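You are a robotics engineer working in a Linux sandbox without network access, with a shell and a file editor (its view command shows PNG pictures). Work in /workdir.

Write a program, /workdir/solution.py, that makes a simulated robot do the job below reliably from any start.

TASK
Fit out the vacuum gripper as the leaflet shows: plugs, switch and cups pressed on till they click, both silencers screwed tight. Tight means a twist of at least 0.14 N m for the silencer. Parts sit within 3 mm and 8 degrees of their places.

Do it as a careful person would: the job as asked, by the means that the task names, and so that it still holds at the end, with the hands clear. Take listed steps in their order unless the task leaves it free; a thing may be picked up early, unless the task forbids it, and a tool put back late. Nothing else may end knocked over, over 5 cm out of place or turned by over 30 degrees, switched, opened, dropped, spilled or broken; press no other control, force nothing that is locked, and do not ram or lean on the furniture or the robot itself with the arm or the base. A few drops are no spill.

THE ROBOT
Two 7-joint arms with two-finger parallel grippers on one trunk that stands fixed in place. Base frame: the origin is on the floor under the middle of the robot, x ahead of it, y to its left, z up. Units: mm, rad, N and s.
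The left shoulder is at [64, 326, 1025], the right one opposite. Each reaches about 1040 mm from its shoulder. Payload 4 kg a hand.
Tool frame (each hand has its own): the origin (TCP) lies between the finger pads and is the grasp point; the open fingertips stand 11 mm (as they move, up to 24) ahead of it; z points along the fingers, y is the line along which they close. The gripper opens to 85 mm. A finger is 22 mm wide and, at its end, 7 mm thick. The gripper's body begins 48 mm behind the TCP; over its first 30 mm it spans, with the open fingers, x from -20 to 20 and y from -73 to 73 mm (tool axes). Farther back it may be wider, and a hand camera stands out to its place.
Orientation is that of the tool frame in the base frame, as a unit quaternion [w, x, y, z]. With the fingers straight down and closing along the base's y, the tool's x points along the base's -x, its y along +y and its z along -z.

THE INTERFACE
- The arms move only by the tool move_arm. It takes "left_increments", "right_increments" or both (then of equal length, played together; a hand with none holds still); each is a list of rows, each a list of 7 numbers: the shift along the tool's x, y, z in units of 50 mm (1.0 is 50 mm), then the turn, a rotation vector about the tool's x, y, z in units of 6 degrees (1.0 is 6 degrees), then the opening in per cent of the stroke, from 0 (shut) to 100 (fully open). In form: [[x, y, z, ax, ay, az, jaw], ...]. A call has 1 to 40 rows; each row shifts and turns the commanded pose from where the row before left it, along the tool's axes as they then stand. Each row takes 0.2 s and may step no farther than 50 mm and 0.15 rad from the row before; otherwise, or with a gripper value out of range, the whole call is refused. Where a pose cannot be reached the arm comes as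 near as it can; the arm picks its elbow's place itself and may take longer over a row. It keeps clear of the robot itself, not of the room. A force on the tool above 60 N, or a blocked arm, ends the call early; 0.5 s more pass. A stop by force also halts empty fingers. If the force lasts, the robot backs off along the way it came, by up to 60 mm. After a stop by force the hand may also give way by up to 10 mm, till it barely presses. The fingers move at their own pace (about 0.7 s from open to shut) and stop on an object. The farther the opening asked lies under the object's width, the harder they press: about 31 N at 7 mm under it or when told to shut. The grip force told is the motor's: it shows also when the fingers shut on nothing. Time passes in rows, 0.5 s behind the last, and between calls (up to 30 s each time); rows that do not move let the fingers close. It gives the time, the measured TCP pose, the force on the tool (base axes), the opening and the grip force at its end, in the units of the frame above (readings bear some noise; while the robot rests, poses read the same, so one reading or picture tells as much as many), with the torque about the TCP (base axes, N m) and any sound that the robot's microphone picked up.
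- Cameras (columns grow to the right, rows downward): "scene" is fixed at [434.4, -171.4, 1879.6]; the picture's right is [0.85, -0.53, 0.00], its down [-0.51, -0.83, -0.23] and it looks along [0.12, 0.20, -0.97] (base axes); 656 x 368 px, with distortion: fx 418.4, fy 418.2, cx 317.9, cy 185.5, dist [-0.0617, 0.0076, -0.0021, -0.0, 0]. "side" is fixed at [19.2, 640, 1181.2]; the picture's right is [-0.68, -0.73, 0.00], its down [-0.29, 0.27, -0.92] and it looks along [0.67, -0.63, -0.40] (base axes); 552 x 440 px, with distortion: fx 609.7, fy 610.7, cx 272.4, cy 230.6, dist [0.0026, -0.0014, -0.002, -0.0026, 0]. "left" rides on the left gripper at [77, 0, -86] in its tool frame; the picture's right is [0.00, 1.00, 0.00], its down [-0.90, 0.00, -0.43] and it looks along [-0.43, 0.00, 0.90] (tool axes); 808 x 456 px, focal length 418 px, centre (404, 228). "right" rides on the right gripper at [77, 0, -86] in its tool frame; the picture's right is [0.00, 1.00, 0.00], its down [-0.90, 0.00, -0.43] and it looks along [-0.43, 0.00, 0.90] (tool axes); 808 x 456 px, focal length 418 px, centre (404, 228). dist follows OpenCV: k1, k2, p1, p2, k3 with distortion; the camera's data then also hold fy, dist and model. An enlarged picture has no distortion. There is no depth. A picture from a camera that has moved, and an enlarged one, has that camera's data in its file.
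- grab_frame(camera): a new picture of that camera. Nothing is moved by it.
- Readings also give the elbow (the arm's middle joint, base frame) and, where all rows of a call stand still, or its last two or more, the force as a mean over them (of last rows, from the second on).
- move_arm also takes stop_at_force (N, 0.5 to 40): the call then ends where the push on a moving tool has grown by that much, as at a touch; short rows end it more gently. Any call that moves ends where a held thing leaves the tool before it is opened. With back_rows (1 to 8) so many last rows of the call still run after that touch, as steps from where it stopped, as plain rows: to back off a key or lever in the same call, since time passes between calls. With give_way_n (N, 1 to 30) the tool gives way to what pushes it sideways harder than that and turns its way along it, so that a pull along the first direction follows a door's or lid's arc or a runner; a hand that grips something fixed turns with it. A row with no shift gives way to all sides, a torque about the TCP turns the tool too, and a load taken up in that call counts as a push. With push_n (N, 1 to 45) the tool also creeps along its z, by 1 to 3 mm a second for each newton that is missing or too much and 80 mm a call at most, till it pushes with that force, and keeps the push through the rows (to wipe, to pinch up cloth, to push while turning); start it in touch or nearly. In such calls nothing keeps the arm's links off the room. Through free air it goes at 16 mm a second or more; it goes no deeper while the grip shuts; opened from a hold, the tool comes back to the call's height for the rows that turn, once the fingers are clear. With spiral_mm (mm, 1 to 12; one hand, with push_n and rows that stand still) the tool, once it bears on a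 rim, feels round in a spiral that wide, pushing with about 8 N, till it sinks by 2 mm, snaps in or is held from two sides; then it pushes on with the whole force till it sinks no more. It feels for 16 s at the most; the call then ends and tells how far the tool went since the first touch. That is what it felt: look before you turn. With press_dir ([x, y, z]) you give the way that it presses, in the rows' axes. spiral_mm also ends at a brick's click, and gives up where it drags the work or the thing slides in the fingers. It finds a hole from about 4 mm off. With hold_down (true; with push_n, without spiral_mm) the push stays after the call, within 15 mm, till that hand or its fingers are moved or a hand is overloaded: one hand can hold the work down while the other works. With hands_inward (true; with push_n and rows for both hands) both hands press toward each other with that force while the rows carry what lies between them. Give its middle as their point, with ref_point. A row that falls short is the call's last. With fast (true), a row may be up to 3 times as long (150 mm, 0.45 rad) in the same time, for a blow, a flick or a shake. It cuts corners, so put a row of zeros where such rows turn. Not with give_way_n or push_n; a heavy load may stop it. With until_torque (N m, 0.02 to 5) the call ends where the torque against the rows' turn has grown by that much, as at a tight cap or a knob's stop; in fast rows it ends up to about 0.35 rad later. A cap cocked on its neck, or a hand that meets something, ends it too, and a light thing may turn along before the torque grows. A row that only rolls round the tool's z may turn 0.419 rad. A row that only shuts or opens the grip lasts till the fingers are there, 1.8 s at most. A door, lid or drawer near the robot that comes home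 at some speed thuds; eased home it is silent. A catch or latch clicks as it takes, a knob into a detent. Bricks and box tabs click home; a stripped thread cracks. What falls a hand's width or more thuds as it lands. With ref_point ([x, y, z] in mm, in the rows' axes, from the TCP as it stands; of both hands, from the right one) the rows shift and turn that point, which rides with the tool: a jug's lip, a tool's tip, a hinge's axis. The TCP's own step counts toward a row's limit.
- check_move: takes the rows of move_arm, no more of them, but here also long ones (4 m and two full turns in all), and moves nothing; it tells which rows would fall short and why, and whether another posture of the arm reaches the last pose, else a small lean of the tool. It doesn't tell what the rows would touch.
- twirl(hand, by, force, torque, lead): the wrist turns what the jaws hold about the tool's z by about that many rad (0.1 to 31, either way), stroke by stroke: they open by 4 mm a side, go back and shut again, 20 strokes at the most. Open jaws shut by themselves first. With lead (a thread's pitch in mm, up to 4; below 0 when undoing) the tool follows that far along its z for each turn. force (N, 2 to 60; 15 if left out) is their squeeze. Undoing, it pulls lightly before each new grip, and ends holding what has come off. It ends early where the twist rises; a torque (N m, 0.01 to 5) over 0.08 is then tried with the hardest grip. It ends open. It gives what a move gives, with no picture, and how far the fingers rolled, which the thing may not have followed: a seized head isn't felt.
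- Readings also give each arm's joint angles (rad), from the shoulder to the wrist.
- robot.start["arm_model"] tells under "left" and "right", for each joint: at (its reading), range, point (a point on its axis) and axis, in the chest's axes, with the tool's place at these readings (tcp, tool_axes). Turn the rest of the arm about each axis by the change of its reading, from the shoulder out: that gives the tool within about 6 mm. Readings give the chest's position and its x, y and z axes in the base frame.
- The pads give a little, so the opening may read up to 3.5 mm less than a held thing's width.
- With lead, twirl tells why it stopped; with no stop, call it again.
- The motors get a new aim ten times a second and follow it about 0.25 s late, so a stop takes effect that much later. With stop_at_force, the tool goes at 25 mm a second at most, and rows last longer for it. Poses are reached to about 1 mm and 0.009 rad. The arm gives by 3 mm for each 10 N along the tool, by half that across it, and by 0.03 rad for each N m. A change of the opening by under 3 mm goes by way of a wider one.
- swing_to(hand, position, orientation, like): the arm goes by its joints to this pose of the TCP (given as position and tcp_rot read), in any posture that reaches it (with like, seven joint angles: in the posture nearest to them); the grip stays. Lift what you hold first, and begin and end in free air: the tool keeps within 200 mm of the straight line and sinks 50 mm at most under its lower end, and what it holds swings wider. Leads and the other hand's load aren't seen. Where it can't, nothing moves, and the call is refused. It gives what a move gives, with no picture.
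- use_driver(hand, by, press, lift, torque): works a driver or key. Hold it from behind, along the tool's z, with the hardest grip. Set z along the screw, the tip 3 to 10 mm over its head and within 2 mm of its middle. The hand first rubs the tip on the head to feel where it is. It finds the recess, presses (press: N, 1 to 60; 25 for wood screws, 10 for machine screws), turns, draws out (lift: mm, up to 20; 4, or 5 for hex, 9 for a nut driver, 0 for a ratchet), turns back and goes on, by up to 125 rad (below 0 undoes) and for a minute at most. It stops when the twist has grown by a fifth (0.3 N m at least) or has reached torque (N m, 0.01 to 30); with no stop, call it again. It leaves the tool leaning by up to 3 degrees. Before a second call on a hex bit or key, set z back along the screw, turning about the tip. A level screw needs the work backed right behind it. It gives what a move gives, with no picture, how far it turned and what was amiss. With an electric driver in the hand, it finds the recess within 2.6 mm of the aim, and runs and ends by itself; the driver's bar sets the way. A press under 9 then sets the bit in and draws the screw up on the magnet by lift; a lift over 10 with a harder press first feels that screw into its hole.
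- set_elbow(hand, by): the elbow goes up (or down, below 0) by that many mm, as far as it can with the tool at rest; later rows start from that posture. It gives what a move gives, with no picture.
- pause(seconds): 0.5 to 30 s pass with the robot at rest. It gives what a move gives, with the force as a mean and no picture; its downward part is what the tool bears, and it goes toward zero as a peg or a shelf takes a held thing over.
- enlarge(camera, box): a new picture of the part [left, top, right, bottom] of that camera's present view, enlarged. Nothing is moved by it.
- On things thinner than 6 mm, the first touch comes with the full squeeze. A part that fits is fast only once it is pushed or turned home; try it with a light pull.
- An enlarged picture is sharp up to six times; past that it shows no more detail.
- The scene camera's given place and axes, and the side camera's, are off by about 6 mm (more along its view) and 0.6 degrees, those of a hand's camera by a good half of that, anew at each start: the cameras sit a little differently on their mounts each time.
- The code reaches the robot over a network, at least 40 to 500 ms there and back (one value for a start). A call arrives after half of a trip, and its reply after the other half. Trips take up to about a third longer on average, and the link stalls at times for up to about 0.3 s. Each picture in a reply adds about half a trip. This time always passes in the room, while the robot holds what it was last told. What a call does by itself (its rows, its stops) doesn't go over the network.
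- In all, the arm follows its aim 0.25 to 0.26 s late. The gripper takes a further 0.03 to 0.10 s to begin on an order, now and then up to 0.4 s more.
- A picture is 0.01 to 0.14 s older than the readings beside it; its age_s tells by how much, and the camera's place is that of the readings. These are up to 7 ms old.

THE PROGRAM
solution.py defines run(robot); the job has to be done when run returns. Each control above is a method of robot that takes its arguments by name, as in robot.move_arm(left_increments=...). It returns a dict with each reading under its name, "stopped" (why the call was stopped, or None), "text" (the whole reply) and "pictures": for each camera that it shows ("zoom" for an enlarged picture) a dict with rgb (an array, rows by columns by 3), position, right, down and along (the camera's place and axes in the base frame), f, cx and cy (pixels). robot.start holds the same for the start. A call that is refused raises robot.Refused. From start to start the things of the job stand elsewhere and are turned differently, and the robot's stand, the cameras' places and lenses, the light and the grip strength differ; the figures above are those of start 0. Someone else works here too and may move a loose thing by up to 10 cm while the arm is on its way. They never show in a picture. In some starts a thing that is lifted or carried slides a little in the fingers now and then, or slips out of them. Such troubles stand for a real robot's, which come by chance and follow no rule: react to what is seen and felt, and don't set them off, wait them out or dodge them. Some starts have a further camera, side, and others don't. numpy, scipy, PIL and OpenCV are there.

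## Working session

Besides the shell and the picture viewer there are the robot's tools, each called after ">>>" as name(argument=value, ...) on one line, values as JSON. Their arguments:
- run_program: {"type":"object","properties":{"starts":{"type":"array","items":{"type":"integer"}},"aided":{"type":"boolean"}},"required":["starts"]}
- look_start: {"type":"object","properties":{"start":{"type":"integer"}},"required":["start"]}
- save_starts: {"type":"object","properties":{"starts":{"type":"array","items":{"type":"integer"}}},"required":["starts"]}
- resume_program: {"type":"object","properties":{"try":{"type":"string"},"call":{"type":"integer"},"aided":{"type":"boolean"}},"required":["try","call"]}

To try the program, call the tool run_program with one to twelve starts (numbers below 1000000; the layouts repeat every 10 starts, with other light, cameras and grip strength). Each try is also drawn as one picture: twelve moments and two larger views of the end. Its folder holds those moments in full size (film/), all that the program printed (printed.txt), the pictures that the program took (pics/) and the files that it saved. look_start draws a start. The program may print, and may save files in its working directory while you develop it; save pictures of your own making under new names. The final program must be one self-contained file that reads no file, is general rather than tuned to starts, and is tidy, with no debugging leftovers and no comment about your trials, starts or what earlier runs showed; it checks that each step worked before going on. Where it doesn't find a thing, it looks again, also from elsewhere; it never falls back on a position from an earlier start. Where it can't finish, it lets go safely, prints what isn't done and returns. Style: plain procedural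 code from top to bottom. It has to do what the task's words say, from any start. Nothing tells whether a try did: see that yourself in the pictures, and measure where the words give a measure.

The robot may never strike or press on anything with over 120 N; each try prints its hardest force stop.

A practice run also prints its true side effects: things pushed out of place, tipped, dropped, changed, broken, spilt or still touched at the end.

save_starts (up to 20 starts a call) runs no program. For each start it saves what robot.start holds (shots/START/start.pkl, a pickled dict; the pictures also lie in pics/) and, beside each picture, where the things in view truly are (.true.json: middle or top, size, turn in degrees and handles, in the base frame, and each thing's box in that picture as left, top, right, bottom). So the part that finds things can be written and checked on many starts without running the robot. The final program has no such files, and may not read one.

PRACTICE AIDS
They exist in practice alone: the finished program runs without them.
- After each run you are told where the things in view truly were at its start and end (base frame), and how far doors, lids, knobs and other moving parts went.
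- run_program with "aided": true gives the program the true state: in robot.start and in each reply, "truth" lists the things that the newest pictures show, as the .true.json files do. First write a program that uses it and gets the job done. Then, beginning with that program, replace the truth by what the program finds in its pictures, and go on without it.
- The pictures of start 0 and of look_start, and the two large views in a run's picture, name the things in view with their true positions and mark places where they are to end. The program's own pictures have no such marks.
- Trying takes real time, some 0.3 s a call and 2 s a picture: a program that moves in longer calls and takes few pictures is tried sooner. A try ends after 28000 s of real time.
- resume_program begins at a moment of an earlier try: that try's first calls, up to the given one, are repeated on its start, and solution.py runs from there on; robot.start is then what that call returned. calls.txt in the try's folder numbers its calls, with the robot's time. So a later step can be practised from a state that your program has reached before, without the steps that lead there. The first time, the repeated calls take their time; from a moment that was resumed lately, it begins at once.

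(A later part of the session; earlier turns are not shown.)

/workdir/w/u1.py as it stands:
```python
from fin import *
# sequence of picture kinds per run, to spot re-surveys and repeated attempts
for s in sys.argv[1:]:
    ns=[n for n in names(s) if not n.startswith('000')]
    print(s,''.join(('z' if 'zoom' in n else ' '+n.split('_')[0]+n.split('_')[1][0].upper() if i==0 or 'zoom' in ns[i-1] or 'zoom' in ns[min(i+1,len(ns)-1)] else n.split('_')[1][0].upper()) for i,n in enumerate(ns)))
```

>>> run_program(starts=[213,220,221,222,223,224,225,226,227,228,229])

```text
start 213: the program ran to its end; ended at 2338 s after 1255 calls; force stops 0; side effects: none; picture: runs/030_start213/film.png
truly, at the start (base frame, mm): spacer sleeve middle [595.0, 175.0, 755.0], turned -68.0 degrees; spacer sleeve middle [807.0, 174.0, 755.0], turned -21.0 degrees; spacer sleeve middle [597.0, -133.0, 755.0], turned 159.0 degrees; spacer sleeve middle [530.0, -263.0, 755.0], turned -131.0 degrees; pump cartridge middle [537.0, 21.0, 766.0], turned -179.0 degrees; locating pin middle [558.0, -67.0, 763.0], turned -145.0 degrees; pump cartridge middle [602.0, 97.0, 766.0], turned -7.0 degrees; locating pin middle [642.0, 273.0, 763.0], turned -173.0 degrees; suction cup middle [567.0, -202.0, 757.0], turned 108.0 degrees; suction cup middle [589.0, 43.0, 757.0], turned 125.0 degrees; suction cup middle [820.0, -405.0, 757.0], turned 147.0 degrees; suction cup middle [554.0, -320.0, 757.0], turned -154.0 degrees; silencer middle [545.0, 210.0, 762.0], turned -105.0 degrees; blanking plug middle [662.0, -462.0, 755.0], turned -70.0 degrees; silencer middle [571.0, -513.0, 762.0], turned -107.0 degrees; blanking plug middle [570.0, -416.0, 755.0], turned 80.0 degrees
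truly, at the end (base frame, mm): spacer sleeve middle [595.0, 175.0, 755.0], turned -68.0 degrees; spacer sleeve middle [807.0, 174.0, 755.0], turned -21.0 degrees; spacer sleeve middle [597.0, -133.0, 755.0], turned 159.0 degrees; spacer sleeve middle [530.0, -263.0, 755.0], turned -131.0 degrees; pump cartridge middle [768.0, -100.0, 816.0], turned 166.0 degrees; locating pin middle [720.0, 18.0, 813.0], turned -145.0 degrees; pump cartridge middle [768.0, -40.0, 816.0], turned -39.0 degrees; locating pin middle [720.0, -190.0, 813.0], turned 157.0 degrees; suction cup middle [567.0, -202.0, 757.0], turned 108.0 degrees; suction cup middle [589.0, 43.0, 757.0], turned 125.0 degrees; suction cup middle [820.0, -405.0, 757.0], turned 147.0 degrees; suction cup middle [554.0, -320.0, 757.0], turned -154.0 degrees; silencer middle [768.0, -40.0, 831.0], turned -134.0 degrees; blanking plug middle [670.0, -135.0, 807.0], turned -101.0 degrees; silencer middle [571.0, -513.0, 762.0], turned -107.0 degrees; blanking plug middle [718.0, -40.0, 807.0], turned 154.0 degrees
Not done: silencer, silencer, sleeve, sleeve, sleeve, sleeve, cup, cup, cup, cup

start 220: the program ran to its end; ended at 1327 s after 779 calls; force stops 0; side effects: none; picture: runs/030_start220/film.png
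truly, at the start (base frame, mm): spacer sleeve middle [688.0, 297.0, 755.0], turned 65.0 degrees; spacer sleeve middle [630.0, 328.0, 755.0], turned 55.0 degrees; spacer sleeve middle [607.0, -173.0, 755.0], turned 137.0 degrees; spacer sleeve middle [516.0, 10.0, 755.0], turned -23.0 degrees; pump cartridge middle [581.0, 74.0, 766.0], turned 176.0 degrees; locating pin middle [848.0, 184.0, 763.0], turned 99.0 degrees; pump cartridge middle [588.0, 268.0, 766.0], turned 94.0 degrees; locating pin middle [593.0, 8.0, 763.0], turned -176.0 degrees; suction cup middle [579.0, 202.0, 757.0], turned 97.0 degrees; suction cup middle [533.0, 308.0, 757.0], turned -68.0 degrees; suction cup middle [554.0, -262.0, 757.0], turned -148.0 degrees; suction cup middle [697.0, -416.0, 757.0], turned -175.0 degrees; silencer middle [565.0, 129.0, 762.0], turned -55.0 degrees; blanking plug middle [927.0, -241.0, 755.0], turned -15.0 degrees; silencer middle [603.0, -119.0, 762.0], turned 178.0 degrees; blanking plug middle [568.0, -489.0, 755.0], turned 109.0 degrees
truly, at the end (base frame, mm): spacer sleeve middle [772.0, 65.0, 805.0], turned 34.0 degrees; spacer sleeve middle [668.0, -135.0, 805.0], turned 8.0 degrees; spacer sleeve middle [772.0, -135.0, 805.0], turned 136.0 degrees; spacer sleeve middle [668.0, 64.0, 805.0], turned -24.0 degrees; pump cartridge middle [768.0, 9.0, 816.0], turned -179.0 degrees; locating pin middle [720.0, -140.0, 813.0], turned 85.0 degrees; pump cartridge middle [768.0, -51.0, 816.0], turned 94.0 degrees; locating pin middle [720.0, 68.0, 813.0], turned -161.0 degrees; suction cup middle [772.0, 65.0, 837.0], turned 82.0 degrees; suction cup middle [668.0, 65.0, 837.0], turned -98.0 degrees; suction cup middle [772.0, -135.0, 837.0],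 turned -148.0 degrees; suction cup middle [668.0, -135.0, 837.0], turned -145.0 degrees; silencer middle [768.0, -50.0, 826.0], turned -40.0 degrees; blanking plug middle [670.0, -85.0, 807.0], turned -13.0 degrees; silencer middle [768.0, 10.0, 826.0], turned -168.0 degrees; blanking plug middle [718.0, 10.0, 807.0], turned -11.0 degrees
Done.

start 221: the program ran to its end; ended at 1198 s after 647 calls; force stops 0; side effects: none; picture: runs/030_start221/film.png
truly, at the start (base frame, mm): spacer sleeve middle [713.0, -454.0, 755.0], turned -177.0 degrees; spacer sleeve middle [732.0, -172.0, 755.0], turned 10.0 degrees; spacer sleeve middle [202.0, -604.0, 755.0], turned -165.0 degrees; spacer sleeve middle [212.0, -753.0, 755.0], turned -21.0 degrees; pump cartridge middle [757.0, -375.0, 766.0], turned -174.0 degrees; locating pin middle [411.0, -370.0, 763.0], turned -120.0 degrees; pump cartridge middle [642.0, -539.0, 766.0], turned 45.0 degrees; locating pin middle [544.0, -213.0, 763.0], turned 142.0 degrees; suction cup middle [377.0, -432.0, 757.0], turned 138.0 degrees; suction cup middle [616.0, -176.0, 757.0], turned -50.0 degrees; suction cup middle [333.0, -499.0, 757.0], turned -12.0 degrees; suction cup middle [311.0, -410.0, 757.0], turned 16.0 degrees; silencer middle [801.0, -314.0, 762.0], turned -1.0 degrees; blanking plug middle [145.0, -678.0, 755.0], turned 37.0 degrees; silencer middle [251.0, -458.0, 762.0], turned 112.0 degrees; blanking plug middle [439.0, -774.0, 755.0], turned -63.0 degrees
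truly, at the end (base frame, mm): spacer sleeve middle [627.0, -464.0, 805.0], turned -162.0 degrees; spacer sleeve middle [553.0, -391.0, 805.0], turned 116.0 degrees; spacer sleeve middle [412.0, -532.0, 805.0], turned 180.0 degrees; spacer sleeve middle [486.0, -606.0, 805.0], turned 24.0 degrees; pump cartridge middle [543.0, -543.0, 816.0], turned 156.0 degrees; locating pin middle [593.0, -425.0, 813.0], turned -134.0 degrees; pump cartridge middle [585.0, -501.0, 816.0], turned 45.0 degrees; locating pin middle [446.0, -572.0, 813.0], turned 96.0 degrees; suction cup middle [627.0, -465.0, 837.0], turned 138.0 degrees; suction cup middle [554.0, -391.0, 837.0], turned -65.0 degrees; suction cup middle [486.0, -606.0, 837.0], turned -12.0 degrees; suction cup middle [412.0, -532.0, 837.0], turned 2.0 degrees; silencer middle [585.0, -501.0, 826.0], turned -16.0 degrees; blanking plug middle [550.0, -465.0, 807.0], turned 53.0 degrees; silencer middle [543.0, -543.0, 826.0], turned 113.0 degrees; blanking plug middle [449.0, -499.0, 807.0], turned -48.0 degrees
Done.

start 222: the program ran to its end; ended at 789 s after 385 calls; force stops 0; side effects: none; picture: runs/030_start222/film.png
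truly, at the start (base frame, mm): spacer sleeve middle [773.0, 308.0, 755.0], turned 21.0 degrees; spacer sleeve middle [542.0, 278.0, 755.0], turned 0.0 degrees; spacer sleeve middle [578.0, -294.0, 755.0], turned 124.0 degrees; spacer sleeve middle [664.0, -442.0, 755.0], turned -94.0 degrees; pump cartridge middle [758.0, 190.0, 772.0], turned -134.0 degrees; locating pin middle [519.0, -12.0, 763.0], turned 87.0 degrees; pump cartridge middle [616.0, 344.0, 766.0], turned 85.0 degrees; locating pin middle [601.0, 264.0, 763.0], turned 90.0 degrees; suction cup middle [605.0, 57.0, 757.0], turned 75.0 degrees; suction cup middle [620.0, -65.0, 757.0], turned -116.0 degrees; suction cup middle [720.0, -415.0, 757.0], turned 77.0 degrees; suction cup middle [542.0, -177.0, 757.0], turned 38.0 degrees; silencer middle [539.0, 70.0, 762.0], turned 49.0 degrees; blanking plug middle [629.0, 8.0, 755.0], turned 95.0 degrees; silencer middle [805.0, -366.0, 762.0], turned 57.0 degrees; blanking plug middle [612.0, -379.0, 755.0], turned 6.0 degrees
truly, at the end (base frame, mm): spacer sleeve middle [773.0, 308.0, 755.0], turned 21.0 degrees; spacer sleeve middle [542.0, 278.0, 755.0], turned 0.0 degrees; spacer sleeve middle [578.0, -294.0, 755.0], turned 124.0 degrees; spacer sleeve middle [664.0, -442.0, 755.0], turned -94.0 degrees; pump cartridge middle [768.0, 10.0, 816.0], turned -149.0 degrees; locating pin middle [720.0, 69.0, 813.0], turned 102.0 degrees; pump cartridge middle [768.0, -50.0, 816.0], turned 25.0 degrees; locating pin middle [720.0, -139.0, 813.0], turned 90.0 degrees; suction cup middle [605.0, 57.0, 757.0], turned 75.0 degrees; suction cup middle [620.0, -65.0, 757.0], turned -116.0 degrees; suction cup middle [720.0, -415.0, 757.0], turned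 77.0 degrees; suction cup middle [542.0, -177.0, 757.0], turned 38.0 degrees; silencer middle [768.0, 10.0, 826.0], turned 20.0 degrees; blanking plug middle [670.0, -85.0, 807.0], turned 113.0 degrees; silencer middle [805.0, -366.0, 762.0], turned 57.0 degrees; blanking plug middle [718.0, 10.0, 807.0], turned 126.0 degrees
Not done: silencer, silencer, sleeve, sleeve, sleeve, sleeve, cup, cup, cup, cup

start 223: the program ran to its end; ended at 1510 s after 828 calls; force stops 0; side effects: none; picture: runs/030_start223/film.png
truly, at the start (base frame, mm): spacer sleeve middle [595.0, 175.0, 755.0], turned -68.0 degrees; spacer sleeve middle [807.0, 174.0, 755.0], turned -21.0 degrees; spacer sleeve middle [597.0, -133.0, 755.0], turned 159.0 degrees; spacer sleeve middle [530.0, -263.0, 755.0], turned -131.0 degrees; pump cartridge middle [537.0, 21.0, 766.0], turned -179.0 degrees; locating pin middle [558.0, -67.0, 763.0], turned -145.0 degrees; pump cartridge middle [602.0, 97.0, 766.0], turned -7.0 degrees; locating pin middle [642.0, 273.0, 763.0], turned -173.0 degrees; suction cup middle [567.0, -202.0, 757.0], turned 108.0 degrees; suction cup middle [589.0, 43.0, 757.0], turned 125.0 degrees; suction cup middle [820.0, -405.0, 757.0], turned 147.0 degrees; suction cup middle [554.0, -320.0, 757.0], turned -154.0 degrees; silencer middle [545.0, 210.0, 762.0], turned -105.0 degrees; blanking plug middle [662.0, -462.0, 755.0], turned -70.0 degrees; silencer middle [571.0, -513.0, 762.0], turned -107.0 degrees; blanking plug middle [570.0, -416.0, 755.0], turned 80.0 degrees
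truly, at the end (base frame, mm): spacer sleeve middle [668.0, 15.0, 805.0], turned -84.0 degrees; spacer sleeve middle [772.0, 15.0, 805.0], turned -36.0 degrees; spacer sleeve middle [772.0, -185.0, 805.0], turned 160.0 degrees; spacer sleeve middle [668.0, -185.0, 805.0], turned -132.0 degrees; pump cartridge middle [768.0, -101.0, 816.0], turned 166.0 degrees; locating pin middle [720.0, 19.0, 813.0], turned -141.0 degrees; pump cartridge middle [768.0, -41.0, 816.0], turned -37.0 degrees; locating pin middle [720.0, -189.0, 813.0], turned 157.0 degrees; suction cup middle [772.0, -185.0, 837.0], turned 108.0 degrees; suction cup middle [772.0, 15.0, 837.0], turned 126.0 degrees; suction cup middle [668.0, -185.0, 837.0], turned 161.0 degrees; suction cup middle [668.0, 15.0, 837.0], turned -124.0 degrees; silencer middle [768.0, -40.0, 826.0], turned -133.0 degrees; blanking plug middle [670.0, -135.0, 807.0], turned -101.0 degrees; silencer middle [768.0, -100.0, 826.0], turned 103.0 degrees; blanking plug middle [718.0, -40.0, 807.0], turned 154.0 degrees
Done.

start 224: the program ran to its end; ended at 1250 s after 747 calls; force stops 0; side effects: none; picture: runs/030_start224/film.png
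truly, at the start (base frame, mm): spacer sleeve middle [712.0, -186.0, 755.0], turned -2.0 degrees; spacer sleeve middle [889.0, -466.0, 755.0], turned -61.0 degrees; spacer sleeve middle [535.0, -736.0, 755.0], turned 28.0 degrees; spacer sleeve middle [442.0, -532.0, 755.0], turned 22.0 degrees; pump cartridge middle [544.0, -423.0, 766.0], turned -10.0 degrees; locating pin middle [766.0, -463.0, 763.0], turned -2.0 degrees; pump cartridge middle [565.0, -328.0, 766.0], turned -59.0 degrees; locating pin middle [792.0, -373.0, 769.0], turned 106.0 degrees; suction cup middle [646.0, -305.0, 757.0], turned -70.0 degrees; suction cup middle [501.0, -510.0, 757.0], turned -149.0 degrees; suction cup middle [408.0, -837.0, 757.0], turned 21.0 degrees; suction cup middle [387.0, -573.0, 757.0], turned 47.0 degrees; silencer middle [783.0, -280.0, 762.0], turned 144.0 degrees; blanking plug middle [435.0, -469.0, 755.0], turned -85.0 degrees; silencer middle [514.0, -847.0, 762.0], turned -109.0 degrees; blanking plug middle [327.0, -527.0, 755.0], turned -95.0 degrees
truly, at the end (base frame, mm): spacer sleeve middle [659.0, -427.0, 805.0], turned -32.0 degrees; spacer sleeve middle [518.0, -568.0, 805.0], turned -73.0 degrees; spacer sleeve middle [591.0, -641.0, 805.0], turned 44.0 degrees; spacer sleeve middle [733.0, -500.0, 805.0], turned 53.0 degrees; pump cartridge middle [691.0, -536.0, 816.0], turned -10.0 degrees; locating pin middle [699.0, -460.0, 813.0], turned -48.0 degrees; pump cartridge middle [649.0, -578.0, 816.0], turned -89.0 degrees; locating pin middle [552.0, -608.0, 813.0], turned 76.0 degrees; suction cup middle [733.0, -500.0, 837.0], turned -86.0 degrees; suction cup middle [592.0, -641.0, 837.0], turned -150.0 degrees; suction cup middle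 [518.0, -568.0, 837.0], turned 51.0 degrees; suction cup middle [660.0, -426.0, 837.0], turned 62.0 degrees; silencer middle [692.0, -536.0, 826.0], turned 129.0 degrees; blanking plug middle [555.0, -534.0, 807.0], turned -101.0 degrees; silencer middle [649.0, -578.0, 826.0], turned -93.0 degrees; blanking plug middle [656.0, -501.0, 807.0], turned -80.0 degrees
Done.

start 225: the program ran to its end; ended at 979 s after 448 calls; force stops 0; side effects: none; picture: runs/030_start225/film.png
truly, at the start (base frame, mm): spacer sleeve middle [384.0, -365.0, 755.0], turned 104.0 degrees; spacer sleeve middle [549.0, -180.0, 755.0], turned -89.0 degrees; spacer sleeve middle [155.0, -661.0, 755.0], turned 99.0 degrees; spacer sleeve middle [251.0, -831.0, 755.0], turned 169.0 degrees; pump cartridge middle [646.0, -114.0, 766.0], turned -111.0 degrees; locating pin middle [525.0, -265.0, 763.0], turned 15.0 degrees; pump cartridge middle [609.0, -164.0, 747.0], turned -39.0 degrees; locating pin middle [709.0, -312.0, 746.0], turned -130.0 degrees; suction cup middle [270.0, -508.0, 757.0], turned -41.0 degrees; suction cup middle [653.0, -412.0, 757.0], turned -1.0 degrees; suction cup middle [423.0, -403.0, 757.0], turned 148.0 degrees; suction cup middle [515.0, -714.0, 757.0], turned 141.0 degrees; silencer middle [703.0, -355.0, 762.0], turned -29.0 degrees; blanking plug middle [320.0, -465.0, 755.0], turned 114.0 degrees; silencer middle [367.0, -787.0, 762.0], turned 118.0 degrees; blanking plug middle [260.0, -719.0, 755.0], turned 143.0 degrees
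truly, at the end (base frame, mm): 
Not done: cartridge, silencer, silencer, sleeve, sleeve, sleeve, sleeve, cup, cup, cup, cup

start 226: the program ran to its end; ended at 1400 s after 783 calls; force stops 0; side effects: none; picture: runs/030_start226/film.png
truly, at the start (base frame, mm): spacer sleeve middle [430.0, -438.0, 755.0], turned 99.0 degrees; spacer sleeve middle [535.0, -274.0, 755.0], turned 158.0 degrees; spacer sleeve middle [368.0, -856.0, 755.0], turned -126.0 degrees; spacer sleeve middle [343.0, -756.0, 755.0], turned -83.0 degrees; pump cartridge middle [731.0, -439.0, 766.0], turned 113.0 degrees; locating pin middle [510.0, -680.0, 763.0], turned -133.0 degrees; pump cartridge middle [282.0, -478.0, 766.0], turned 38.0 degrees; locating pin middle [385.0, -414.0, 763.0], turned -3.0 degrees; suction cup middle [638.0, -352.0, 757.0], turned 29.0 degrees; suction cup middle [483.0, -327.0, 757.0], turned 10.0 degrees; suction cup middle [74.0, -818.0, 757.0], turned 128.0 degrees; suction cup middle [383.0, -499.0, 757.0], turned 77.0 degrees; silencer middle [645.0, -453.0, 762.0], turned -87.0 degrees; blanking plug middle [249.0, -503.0, 755.0], turned 0.0 degrees; silencer middle [301.0, -896.0, 762.0], turned 21.0 degrees; blanking plug middle [253.0, -649.0, 755.0], turned 86.0 degrees
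truly, at the end (base frame, mm): spacer sleeve middle [521.0, -571.0, 805.0], turned 129.0 degrees; spacer sleeve middle [447.0, -497.0, 805.0], turned 127.0 degrees; spacer sleeve middle [306.0, -638.0, 805.0], turned -110.0 degrees; spacer sleeve middle [379.0, -712.0, 805.0], turned -9.0 degrees; pump cartridge middle [437.0, -649.0, 816.0], turned 84.0 degrees; locating pin middle [487.0, -531.0, 813.0], turned -118.0 degrees; pump cartridge middle [479.0, -606.0, 816.0], turned 38.0 degrees; locating pin middle [340.0, -678.0, 813.0], turned -33.0 degrees; suction cup middle [448.0, -497.0, 837.0], turned -2.0 degrees; suction cup middle [380.0, -712.0, 837.0], turned -35.0 degrees; suction cup middle [306.0, -639.0, 837.0], turned 173.0 degrees; suction cup middle [521.0, -571.0, 837.0], turned 92.0 degrees; silencer middle [437.0, -649.0, 826.0], turned -101.0 degrees; blanking plug middle [444.0, -571.0, 807.0], turned 15.0 degrees; silencer middle [479.0, -607.0, 826.0], turned 52.0 degrees; blanking plug middle [343.0, -605.0, 807.0], turned 41.0 degrees
Done.

start 227: the program ran to its end; ended at 1147 s after 640 calls; force stops 0; side effects: none; picture: runs/030_start227/film.png
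truly, at the start (base frame, mm): spacer sleeve middle [637.0, -200.0, 755.0], turned 45.0 degrees; spacer sleeve middle [465.0, -279.0, 755.0], turned 9.0 degrees; spacer sleeve middle [376.0, -555.0, 755.0], turned -179.0 degrees; spacer sleeve middle [173.0, -715.0, 755.0], turned -156.0 degrees; pump cartridge middle [599.0, -374.0, 766.0], turned 159.0 degrees; locating pin middle [391.0, -484.0, 763.0], turned 117.0 degrees; pump cartridge middle [390.0, -409.0, 766.0], turned -23.0 degrees; locating pin middle [826.0, -350.0, 763.0], turned -10.0 degrees; suction cup middle [446.0, -395.0, 757.0], turned -123.0 degrees; suction cup middle [583.0, -244.0, 757.0], turned 123.0 degrees; suction cup middle [472.0, -704.0, 757.0], turned -11.0 degrees; suction cup middle [328.0, -398.0, 757.0], turned -80.0 degrees; silencer middle [646.0, -125.0, 762.0], turned 117.0 degrees; blanking plug middle [366.0, -803.0, 755.0], turned -42.0 degrees; silencer middle [237.0, -587.0, 762.0], turned -46.0 degrees; blanking plug middle [295.0, -859.0, 755.0], turned 145.0 degrees
truly, at the end (base frame, mm): spacer sleeve middle [485.0, -606.0, 805.0], turned 0.0 degrees; spacer sleeve middle [628.0, -464.0, 805.0], turned 9.0 degrees; spacer sleeve middle [554.0, -391.0, 805.0], turned -48.0 degrees; spacer sleeve middle [412.0, -532.0, 805.0], turned -112.0 degrees; pump cartridge middle [585.0, -500.0, 816.0], turned 99.0 degrees; locating pin middle [593.0, -425.0, 813.0], turned 133.0 degrees; pump cartridge middle [543.0, -543.0, 816.0], turned -38.0 degrees; locating pin middle [447.0, -572.0, 813.0], turned -40.0 degrees; suction cup middle [627.0, -465.0, 837.0], turned -123.0 degrees; suction cup middle [554.0, -391.0, 837.0], turned 109.0 degrees; suction cup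 middle [486.0, -606.0, 837.0], turned 4.0 degrees; suction cup middle [412.0, -532.0, 837.0], turned -95.0 degrees; silencer middle [543.0, -543.0, 826.0], turned 102.0 degrees; blanking plug middle [449.0, -499.0, 807.0], turned -12.0 degrees; silencer middle [585.0, -501.0, 826.0], turned -1.0 degrees; blanking plug middle [550.0, -465.0, 807.0], turned -170.0 degrees
Done.

start 228: the program ran to its end; ended at 1111 s after 644 calls; force stops 0; side effects: none; picture: runs/030_start228/film.png
truly, at the start (base frame, mm): spacer sleeve middle [542.0, -270.0, 755.0], turned 15.0 degrees; spacer sleeve middle [618.0, -549.0, 755.0], turned 33.0 degrees; spacer sleeve middle [132.0, -655.0, 755.0], turned 143.0 degrees; spacer sleeve middle [398.0, -803.0, 755.0], turned 55.0 degrees; pump cartridge middle [409.0, -480.0, 766.0], turned 76.0 degrees; locating pin middle [634.0, -305.0, 763.0], turned -143.0 degrees; pump cartridge middle [557.0, -422.0, 772.0], turned 75.0 degrees; locating pin middle [332.0, -608.0, 763.0], turned -150.0 degrees; suction cup middle [344.0, -491.0, 757.0], turned 98.0 degrees; suction cup middle [722.0, -368.0, 757.0], turned -99.0 degrees; suction cup middle [253.0, -643.0, 757.0], turned -70.0 degrees; suction cup middle [200.0, -765.0, 757.0], turned 137.0 degrees; silencer middle [439.0, -377.0, 762.0], turned -172.0 degrees; blanking plug middle [317.0, -891.0, 755.0], turned 87.0 degrees; silencer middle [135.0, -908.0, 762.0], turned -150.0 degrees; blanking plug middle [264.0, -722.0, 761.0], turned -171.0 degrees
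truly, at the end (base frame, mm): spacer sleeve middle [483.0, -532.0, 805.0], turned -26.0 degrees; spacer sleeve middle [556.0, -606.0, 805.0], turned 48.0 degrees; spacer sleeve middle [341.0, -674.0, 805.0], turned 173.0 degrees; spacer sleeve middle [415.0, -747.0, 805.0], turned 115.0 degrees; pump cartridge middle [514.0, -642.0, 816.0], turned 76.0 degrees; locating pin middle [375.0, -713.0, 813.0], turned -113.0 degrees; pump cartridge middle [472.0, -684.0, 816.0], turned 45.0 degrees; locating pin middle [523.0, -567.0, 813.0], turned -128.0 degrees; suction cup middle [556.0, -606.0, 837.0], turned 98.0 degrees; suction cup middle [483.0, -532.0, 837.0], turned -39.0 degrees; suction cup middle [415.0, -747.0, 837.0], turned -56.0 degrees; suction cup middle [342.0, -674.0, 837.0], turned 168.0 degrees; silencer middle [515.0, -642.0, 826.0], turned 158.0 degrees; blanking plug middle [479.0, -607.0, 807.0], turned 116.0 degrees; silencer middle [472.0, -684.0, 826.0], turned -104.0 degrees; blanking plug middle [378.0, -640.0, 807.0], turned -156.0 degrees
Done.

start 229: the program ran to its end; ended at 1081 s after 667 calls; force stops 0; side effects: none; picture: runs/030_start229/film.png
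truly, at the start (base frame, mm): spacer sleeve middle [649.0, -611.0, 755.0], turned -99.0 degrees; spacer sleeve middle [743.0, -194.0, 755.0], turned 33.0 degrees; spacer sleeve middle [341.0, -475.0, 755.0], turned 142.0 degrees; spacer sleeve middle [358.0, -853.0, 755.0], turned 7.0 degrees; pump cartridge middle [857.0, -303.0, 766.0], turned 76.0 degrees; locating pin middle [550.0, -370.0, 763.0], turned 102.0 degrees; pump cartridge middle [782.0, -401.0, 766.0], turned 78.0 degrees; locating pin middle [581.0, -345.0, 763.0], turned 44.0 degrees; suction cup middle [653.0, -198.0, 757.0], turned -80.0 degrees; suction cup middle [442.0, -445.0, 757.0], turned -116.0 degrees; suction cup middle [395.0, -505.0, 757.0], turned -58.0 degrees; suction cup middle [478.0, -345.0, 757.0], turned -10.0 degrees; silencer middle [666.0, -123.0, 762.0], turned -55.0 degrees; blanking plug middle [475.0, -692.0, 755.0], turned 164.0 degrees; silencer middle [311.0, -586.0, 762.0], turned -117.0 degrees; blanking plug middle [624.0, -405.0, 755.0], turned -88.0 degrees
truly, at the end (base frame, mm): spacer sleeve middle [662.0, -500.0, 805.0], turned -68.0 degrees; spacer sleeve middle [589.0, -427.0, 805.0], turned 107.0 degrees; spacer sleeve middle [521.0, -641.0, 805.0], turned 142.0 degrees; spacer sleeve middle [447.0, -568.0, 805.0], turned 36.0 degrees; pump cartridge middle [579.0, -579.0, 816.0], turned 46.0 degrees; locating pin middle [628.0, -460.0, 813.0], turned 87.0 degrees; pump cartridge middle [621.0, -536.0, 816.0], turned 63.0 degrees; locating pin middle [481.0, -607.0, 813.0], turned 14.0 degrees; suction cup middle [448.0, -568.0, 837.0], turned -125.0 degrees; suction cup middle [663.0, -500.0, 837.0], turned -116.0 degrees; suction cup middle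 [521.0, -641.0, 837.0], turned -58.0 degrees; suction cup middle [589.0, -426.0, 837.0], turned -25.0 degrees; silencer middle [578.0, -578.0, 826.0], turned -176.0 degrees; blanking plug middle [484.0, -534.0, 807.0], turned -167.0 degrees; silencer middle [621.0, -536.0, 826.0], turned -86.0 degrees; blanking plug middle [585.0, -501.0, 807.0], turned -148.0 degrees
Done.
```

```bash
cd /workdir; (cd w; python3 u1.py $(cd ../runs; ls -d 030_*)); for s in 213 222 225; do echo == $s; cat runs/030_start$s/printed.txt; tail -45 runs/030_start$s/calls.txt | awk '{printf "%s:%s:%s ", $1,$2,$4}'; echo; ls runs/030_start$s/pics | grep png | tail -12 | tr '\n' ' '; echo; done
```

```text
030_start213  010RRRRLLLLLLRRRRRRRRRRRRRR 110Rzzzz 137Rzzzz 174Rzzzz 209Rzzzz 240Rzzzz 272Rzzzz 309Rzzzz 340Rzzzz 371Rzzzzz 442Rzz 452RLRRRRRR 481Rzzzz 515Rzzzzz 582Rzzzz 617Rzzzzz 685Rzzzz 720Rzzzzz 795Rzzzz 825Rzzzzz 892Rzzzz 917Rzzzzz 979Rzzzz 1048RLRRRRRR 1076Rzzzz 1107Rzzzzz 1174Rzzzz 1206Rzzzzz 1270Rzzzz 1307Rzz
030_start220  009RRRRLLLLLLLRRRRR 082Rzzzz 114Rzzzz 157Rzzz 182Rzzzz 213Rzzzz 243Lzzzz 272Lzzzz 300Lzzzz 325Lzzzz 355Lzzzzzz 467Lzzzzzz 580Lzzzz 612Rzzzz 643Rzzzz 672Lzzzz 706Lzzzz 742Rzzzz 778Lzzzz 810Rzzzz
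030_start221  011RRRRRRRRRRRRRRRRRRRRRR 102Rzzzz 130Rzzzz 156Rzzzz 192Rzzzz 224Rzzzz 253Rzzzz 280Rzzzz 305Rzzzzzz 384Rzzzzzz 465Rzzzz 491Rzzzz 516Rzzzz 551Rzzzz 575Rzzzz 613Rzzzz 643Rzzzz 670Rzzzz
030_start222  010RRRRLLLLLLLRRRRR 081Rzzzz 120Rzzzz 157Rzzz 178Rzzzz 215Lzzzz 245Lzzzz 273Lzzzz 300Lzzzz 328Lzzzzzz
030_start223  010RRRRLLLLLLRRRRRR 079Rzzzz 107Rzzzz 146Rzzzz 184Rzzzzz 219RLRRRRRRRRRRRRRR 277Rzzzzz 342Rzzzz 367Rzzzz 392Rzzzz 421Rzzzzzz 537Rzzzzzz 637Lzzzz 678Rzzzz 704Rzzzz 736Rzzzz 763Rzzzz 791Rzzzz 826Rzzzz 851Rzzzz
030_start224  010RRRRRRRRRRRRRRRRRRRR 093Rzzzz 131Rzzzz 160Rzzzz 196Rzzzz 230Rzzzz 267Rzzzz 302Rzzzz 333Rzzzzzz 415Rzzzzzz 503Rzzzz 543Rzzzz 579Rzzzz 610Rzzzz 641Rzzzz 689Rzzzz 727Rzzzz 755Rzzzz 782Rzzzz
030_start225  007SLRLRRRRRRRRRRRRR 087Rzzzz 116Rzzzz 150Rzzzz 177Rzzzz 205Rzzz 227Rz 234RRRRRRRR 263Rzzz 284Rz 292R 296Rzzz 321Rzzzz 348Rzzzz 374Rzzz 394Rzzzzz 438RRRRRRRRRRRRRRRRRR
030_start226  009RRRRRRRRRRRR 063Rzzzz 103Rzzzz 133Rzzz 163Rzzz 189Rzzzz 225Rzzzz 251Rzzzz 280Rzzzz 309Rzzzz 338Rzz 351RRRRRRRR 379Rzzzzzz 457Rzz 472RRRRRRRR 502Rzzzzzz 594Rzzzz 628Rzzzz 664Rzzzz 690Rzzzz 719Rzzzz 751Rzzzz 781Rzzzz 817Rzzzz
030_start227  011RRRRRRRRRRRRRRRRRRRR 094Rzzzz 121Rzzzz 148Rzzzz 187Rzzzz 218Rzzzz 243Rzzzz 270Rzzzz 304Rzzzzzz 380Rzzzzzz 465Rzzzz 492Rzzzz 522Rzzzz 554Rzzzz 579Rzzzz 606Rzzzz 636Rzzzz 666Rzzzz
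030_start228  011RRRRRRRRRRRR 067Rzzzz 091Rzzzz 122Rzzz 146Rzzzz 181Rzzzz 215Rzzzz 242Rzzzz 274Rzzzz 302Rzzzzzz 380Rzzzzzz 466Rzzzz 497Rzzzz 525Rzzzz 550Rzzzz 578Rzzzz 608Rzzzz 636Rzzzz 672Rzzzz
030_start229  011RRRRRRRRRRRR 064Rzzzz 096Rzzzz 133Rzzzz 169Rzzzz 199Rzzzz 232Rzzzz 260Rzzzz 290Rzzzzzz 369Rzzzzzz 448Rzzzz 484Rzzzz 524Rzzzz 560Rzzzz 589Rzzzz 628Rzzzz 667Rzzzz 697Rzzzz
== 213
Not done: silencer, silencer, sleeve, sleeve, sleeve, sleeve, cup, cup, cup, cup
1211:2255.3:move_arm 1212:2257.9:move_arm 1213:2259.1:move_arm 1214:2260.5:move_arm 1215:2261.9:pause 1216:2262.2:enlarge 1217:2265.1:move_arm 1218:2268.4:swing_to 1219:2270.5:move_arm 1220:2271.8:pause 1221:2272.1:enlarge 1222:2275.5:move_arm 1223:2277.5:move_arm 1224:2278.7:move_arm 1225:2279.9:move_arm 1226:2281.1:move_arm 1227:2282.3:move_arm 1228:2283.6:move_arm 1229:2284.8:move_arm 1230:2286.1:move_arm 1231:2287.3:move_arm 1232:2304.7:move_arm 1233:2305.9:move_arm 1234:2307.2:move_arm 1235:2308.4:move_arm 1236:2309.6:move_arm 1237:2310.8:move_arm 1238:2312.7:move_arm 1239:2313.0:enlarge 1240:2314.8:move_arm 1241:2316.1:move_arm 1242:2317.3:move_arm 1243:2318.6:pause 1244:2319.0:grab_frame 1245:2321.5:move_arm 1246:2321.8:enlarge 1247:2323.3:move_arm 1248:2325.9:move_arm 1249:2327.2:move_arm 1250:2328.4:pause 1251:2328.8:enlarge 1252:2331.2:move_arm 1253:2332.8:move_arm 1254:2334.7:move_arm 1255:2337.9:swing_to 
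903_zoom.png 912_zoom.png 917_right.png 919_zoom.png 924_zoom.png 929_zoom.png 955_zoom.png 974_zoom.png 979_right.png 981_zoom.png 987_zoom.png 992_zoom.png 
== 222
Not done: silencer, silencer, sleeve, sleeve, sleeve, sleeve, cup, cup, cup, cup
341:699.4:move_arm 342:700.6:move_arm 343:704.0:move_arm 344:706.1:move_arm 345:709.5:move_arm 346:710.7:move_arm 347:711.9:move_arm 348:715.3:move_arm 349:716.5:move_arm 350:719.9:move_arm 351:721.2:move_arm 352:722.5:move_arm 353:726.0:move_arm 354:727.2:move_arm 355:730.7:move_arm 356:731.9:move_arm 357:733.2:move_arm 358:736.6:move_arm 359:737.8:move_arm 360:741.1:move_arm 361:742.3:move_arm 362:743.8:move_arm 363:747.1:move_arm 364:748.3:move_arm 365:751.8:move_arm 366:753.0:move_arm 367:754.3:move_arm 368:757.8:move_arm 369:759.0:move_arm 370:762.4:move_arm 371:763.6:move_arm 372:764.8:move_arm 373:768.3:move_arm 374:769.5:move_arm 375:773.0:move_arm 376:774.2:move_arm 377:775.7:move_arm 378:776.8:move_arm 379:778.1:move_arm 380:779.3:move_arm 381:781.4:move_arm 382:782.8:move_arm 383:783.1:enlarge 384:784.8:move_arm 385:788.8:swing_to 
300_left.png 302_zoom.png 307_zoom.png 312_zoom.png 323_zoom.png 328_left.png 330_zoom.png 335_zoom.png 341_zoom.png 350_zoom.png 355_zoom.png 427_zoom.png 
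== 225
Not done: cartridge, silencer, silencer, sleeve, sleeve, sleeve, sleeve, cup, cup, cup, cup
404:859.1:pause 405:859.2:grab_frame 406:875.0:swing_to 407:876.2:pause 408:876.2:grab_frame 409:883.3:swing_to 410:890.3:swing_to 411:891.3:pause 412:891.4:grab_frame 413:893.5:swing_to 414:894.6:pause 415:894.7:grab_frame 416:911.7:swing_to 417:912.8:pause 418:912.9:grab_frame 419:920.4:swing_to 420:921.5:pause 421:921.6:grab_frame 422:924.2:swing_to 423:925.3:pause 424:925.4:grab_frame 425:927.6:swing_to 426:928.7:pause 427:928.7:grab_frame 428:932.4:swing_to 429:933.4:pause 430:933.5:grab_frame 431:935.5:swing_to 432:936.6:pause 433:936.7:grab_frame 434:939.1:swing_to 435:940.2:pause 436:940.3:grab_frame 437:942.2:swing_to 438:943.3:pause 439:943.4:grab_frame 440:959.9:swing_to 441:961.0:pause 442:961.0:grab_frame 443:963.2:swing_to 444:970.1:swing_to 445:972.2:swing_to 446:973.3:pause 447:973.4:grab_frame 448:979.2:swing_to 
458_right.png 461_right.png 464_right.png 468_right.png 471_right.png 474_right.png 477_right.png 480_right.png 483_right.png 486_right.png 489_right.png 495_right.png 
```

View /workdir/runs/030_start222/film.png

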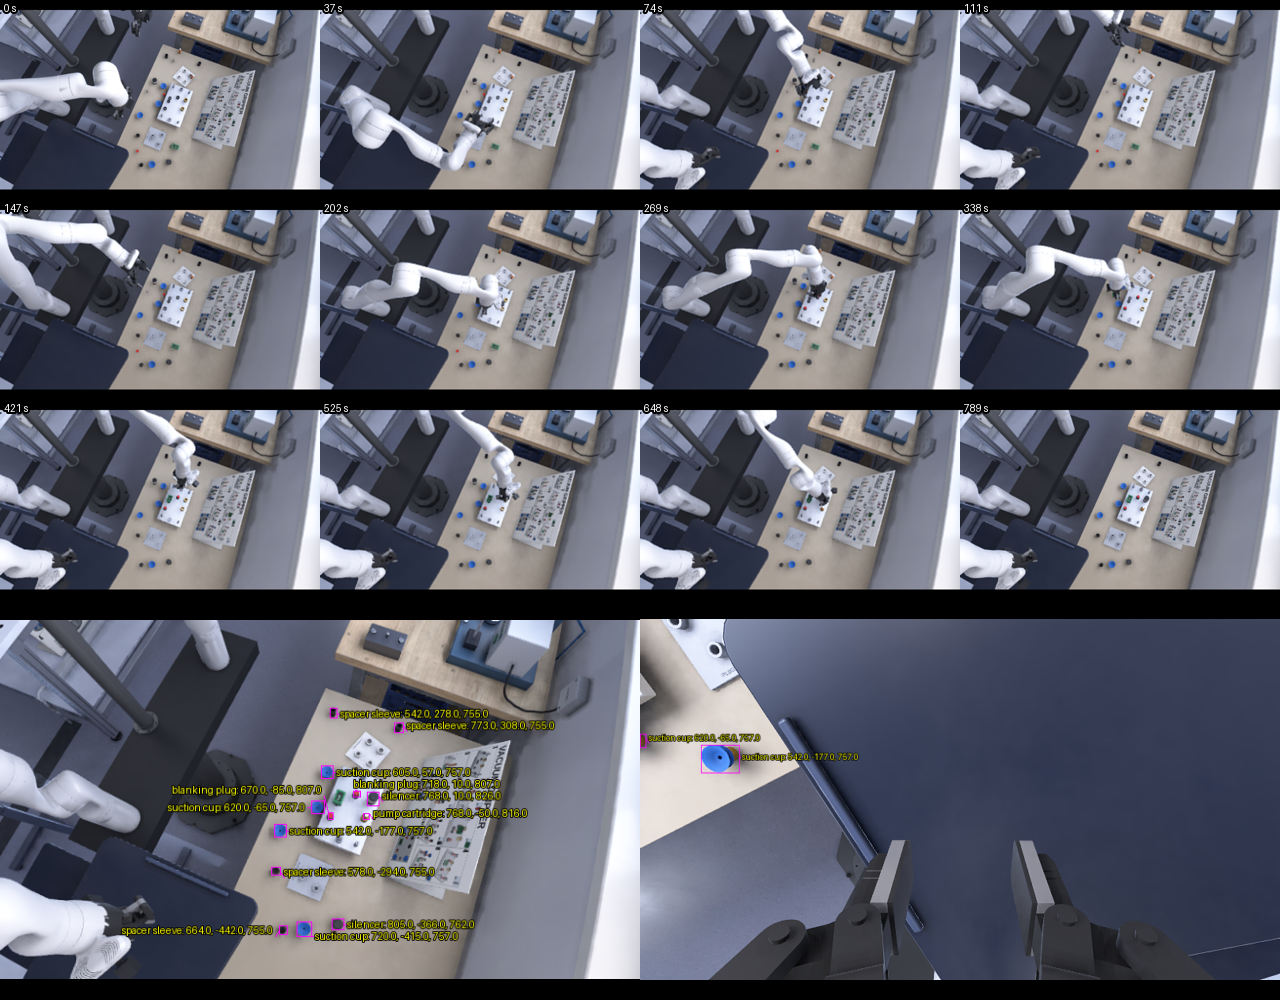

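View /workdir/runs/030_start225/film.png

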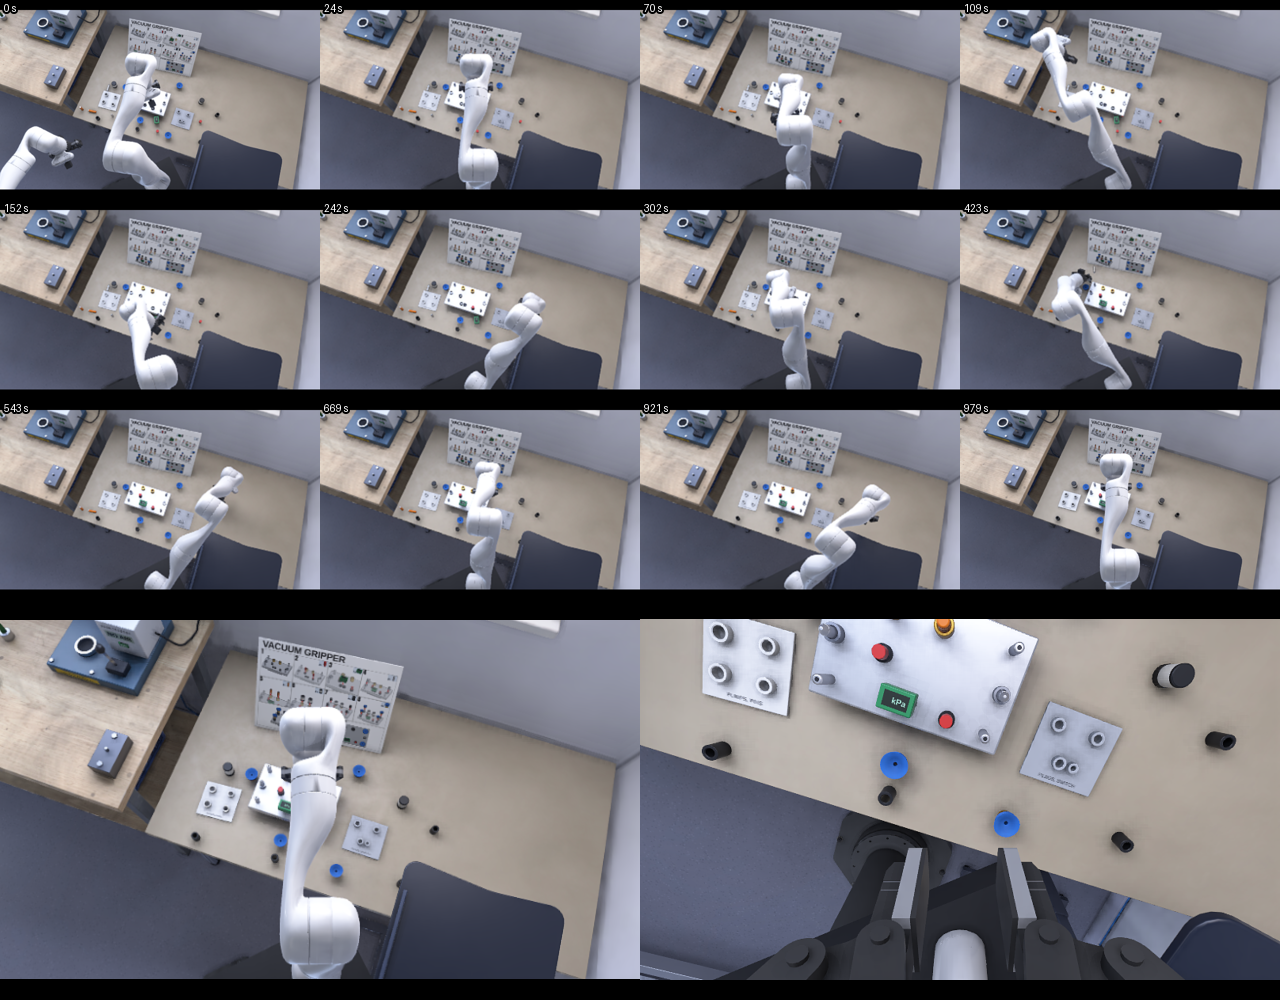

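View /workdir/runs/030_start213/film.png

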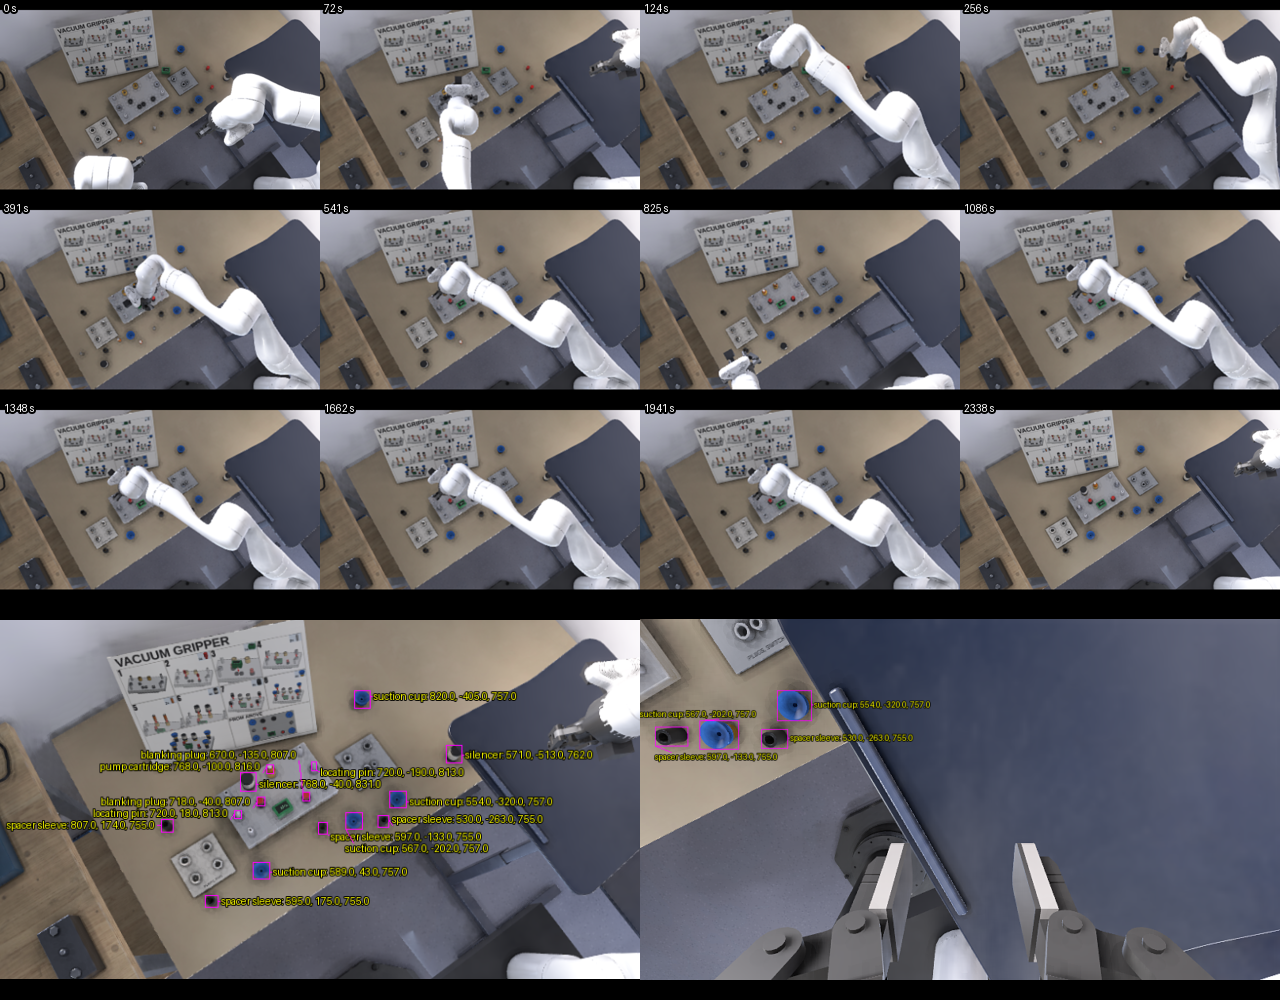

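```bash
cd /workdir/w; cat u3.py; python3 u3.py 5 0.42 030_start225:374:10 030_start222:328:7 030_start213:340:8; cp o.png o1.png; ls ../runs/030_start225/pics | sort -n | tail -70 | tr '\n' ' '; cat ../runs/030_start222/pics/427_zoom.json; ls cal_* | head -3; grep -l "cal_" *.py
```

```text
from fin import *
# usage: u3.py cols scale run:first:count ...
ims=[]
for a in sys.argv[3:]:
    run,k,c=a.split(':'); ns=names(run); i=[j for j,n in enumerate(ns) if int(n.split('_')[0])>=int(k)][0]
    for n in ns[i:i+int(c)]:
        im=cv2.imread(f'/workdir/runs/{run}/pics/{n}.png'); cv2.putText(im,run[-3:]+' '+n,(8,30),0,1,(0,255,255),2); ims.append(im)
mont(ims,int(sys.argv[1]),'/workdir/w/o.png',float(sys.argv[2]))
333_zoom.json 333_zoom.png 342_zoom.json 342_zoom.png 348_right.json 348_right.png 350_zoom.json 350_zoom.png 354_zoom.json 354_zoom.png 359_zoom.json 359_zoom.png 369_zoom.json 369_zoom.png 374_right.json 374_right.png 376_zoom.json 376_zoom.png 380_zoom.json 380_zoom.png 386_zoom.json 386_zoom.png 394_right.json 394_right.png 396_zoom.json 396_zoom.png 400_zoom.json 400_zoom.png 406_zoom.json 406_zoom.png 426_zoom.json 426_zoom.png 431_zoom.json 431_zoom.png 438_right.json 438_right.png 441_right.json 441_right.png 444_right.json 444_right.png 447_right.json 447_right.png 450_right.json 450_right.png 454_right.json 454_right.png 458_right.json 458_right.png 461_right.json 461_right.png 464_right.json 464_right.png 468_right.json 468_right.png 471_right.json 471_right.png 474_right.json 474_right.png 477_right.json 477_right.png 480_right.json 480_right.png 483_right.json 483_right.png 486_right.json 486_right.png 489_right.json 489_right.png 495_right.json 495_right.png {"position": [783.8, 16.9, 992.4], "right": [0.2641, -0.9645, 0.0004], "down": [-0.9614, -0.2632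, -0.0794], "along": [0.0766, 0.0207, -0.9969], "f": 631.9, "cx": 407.0, "cy": 111.0, "age_s": 0.09}cal_023_start200.pkl
cal_023_start201.pkl
cal_023_start202.pkl
fin.py
```

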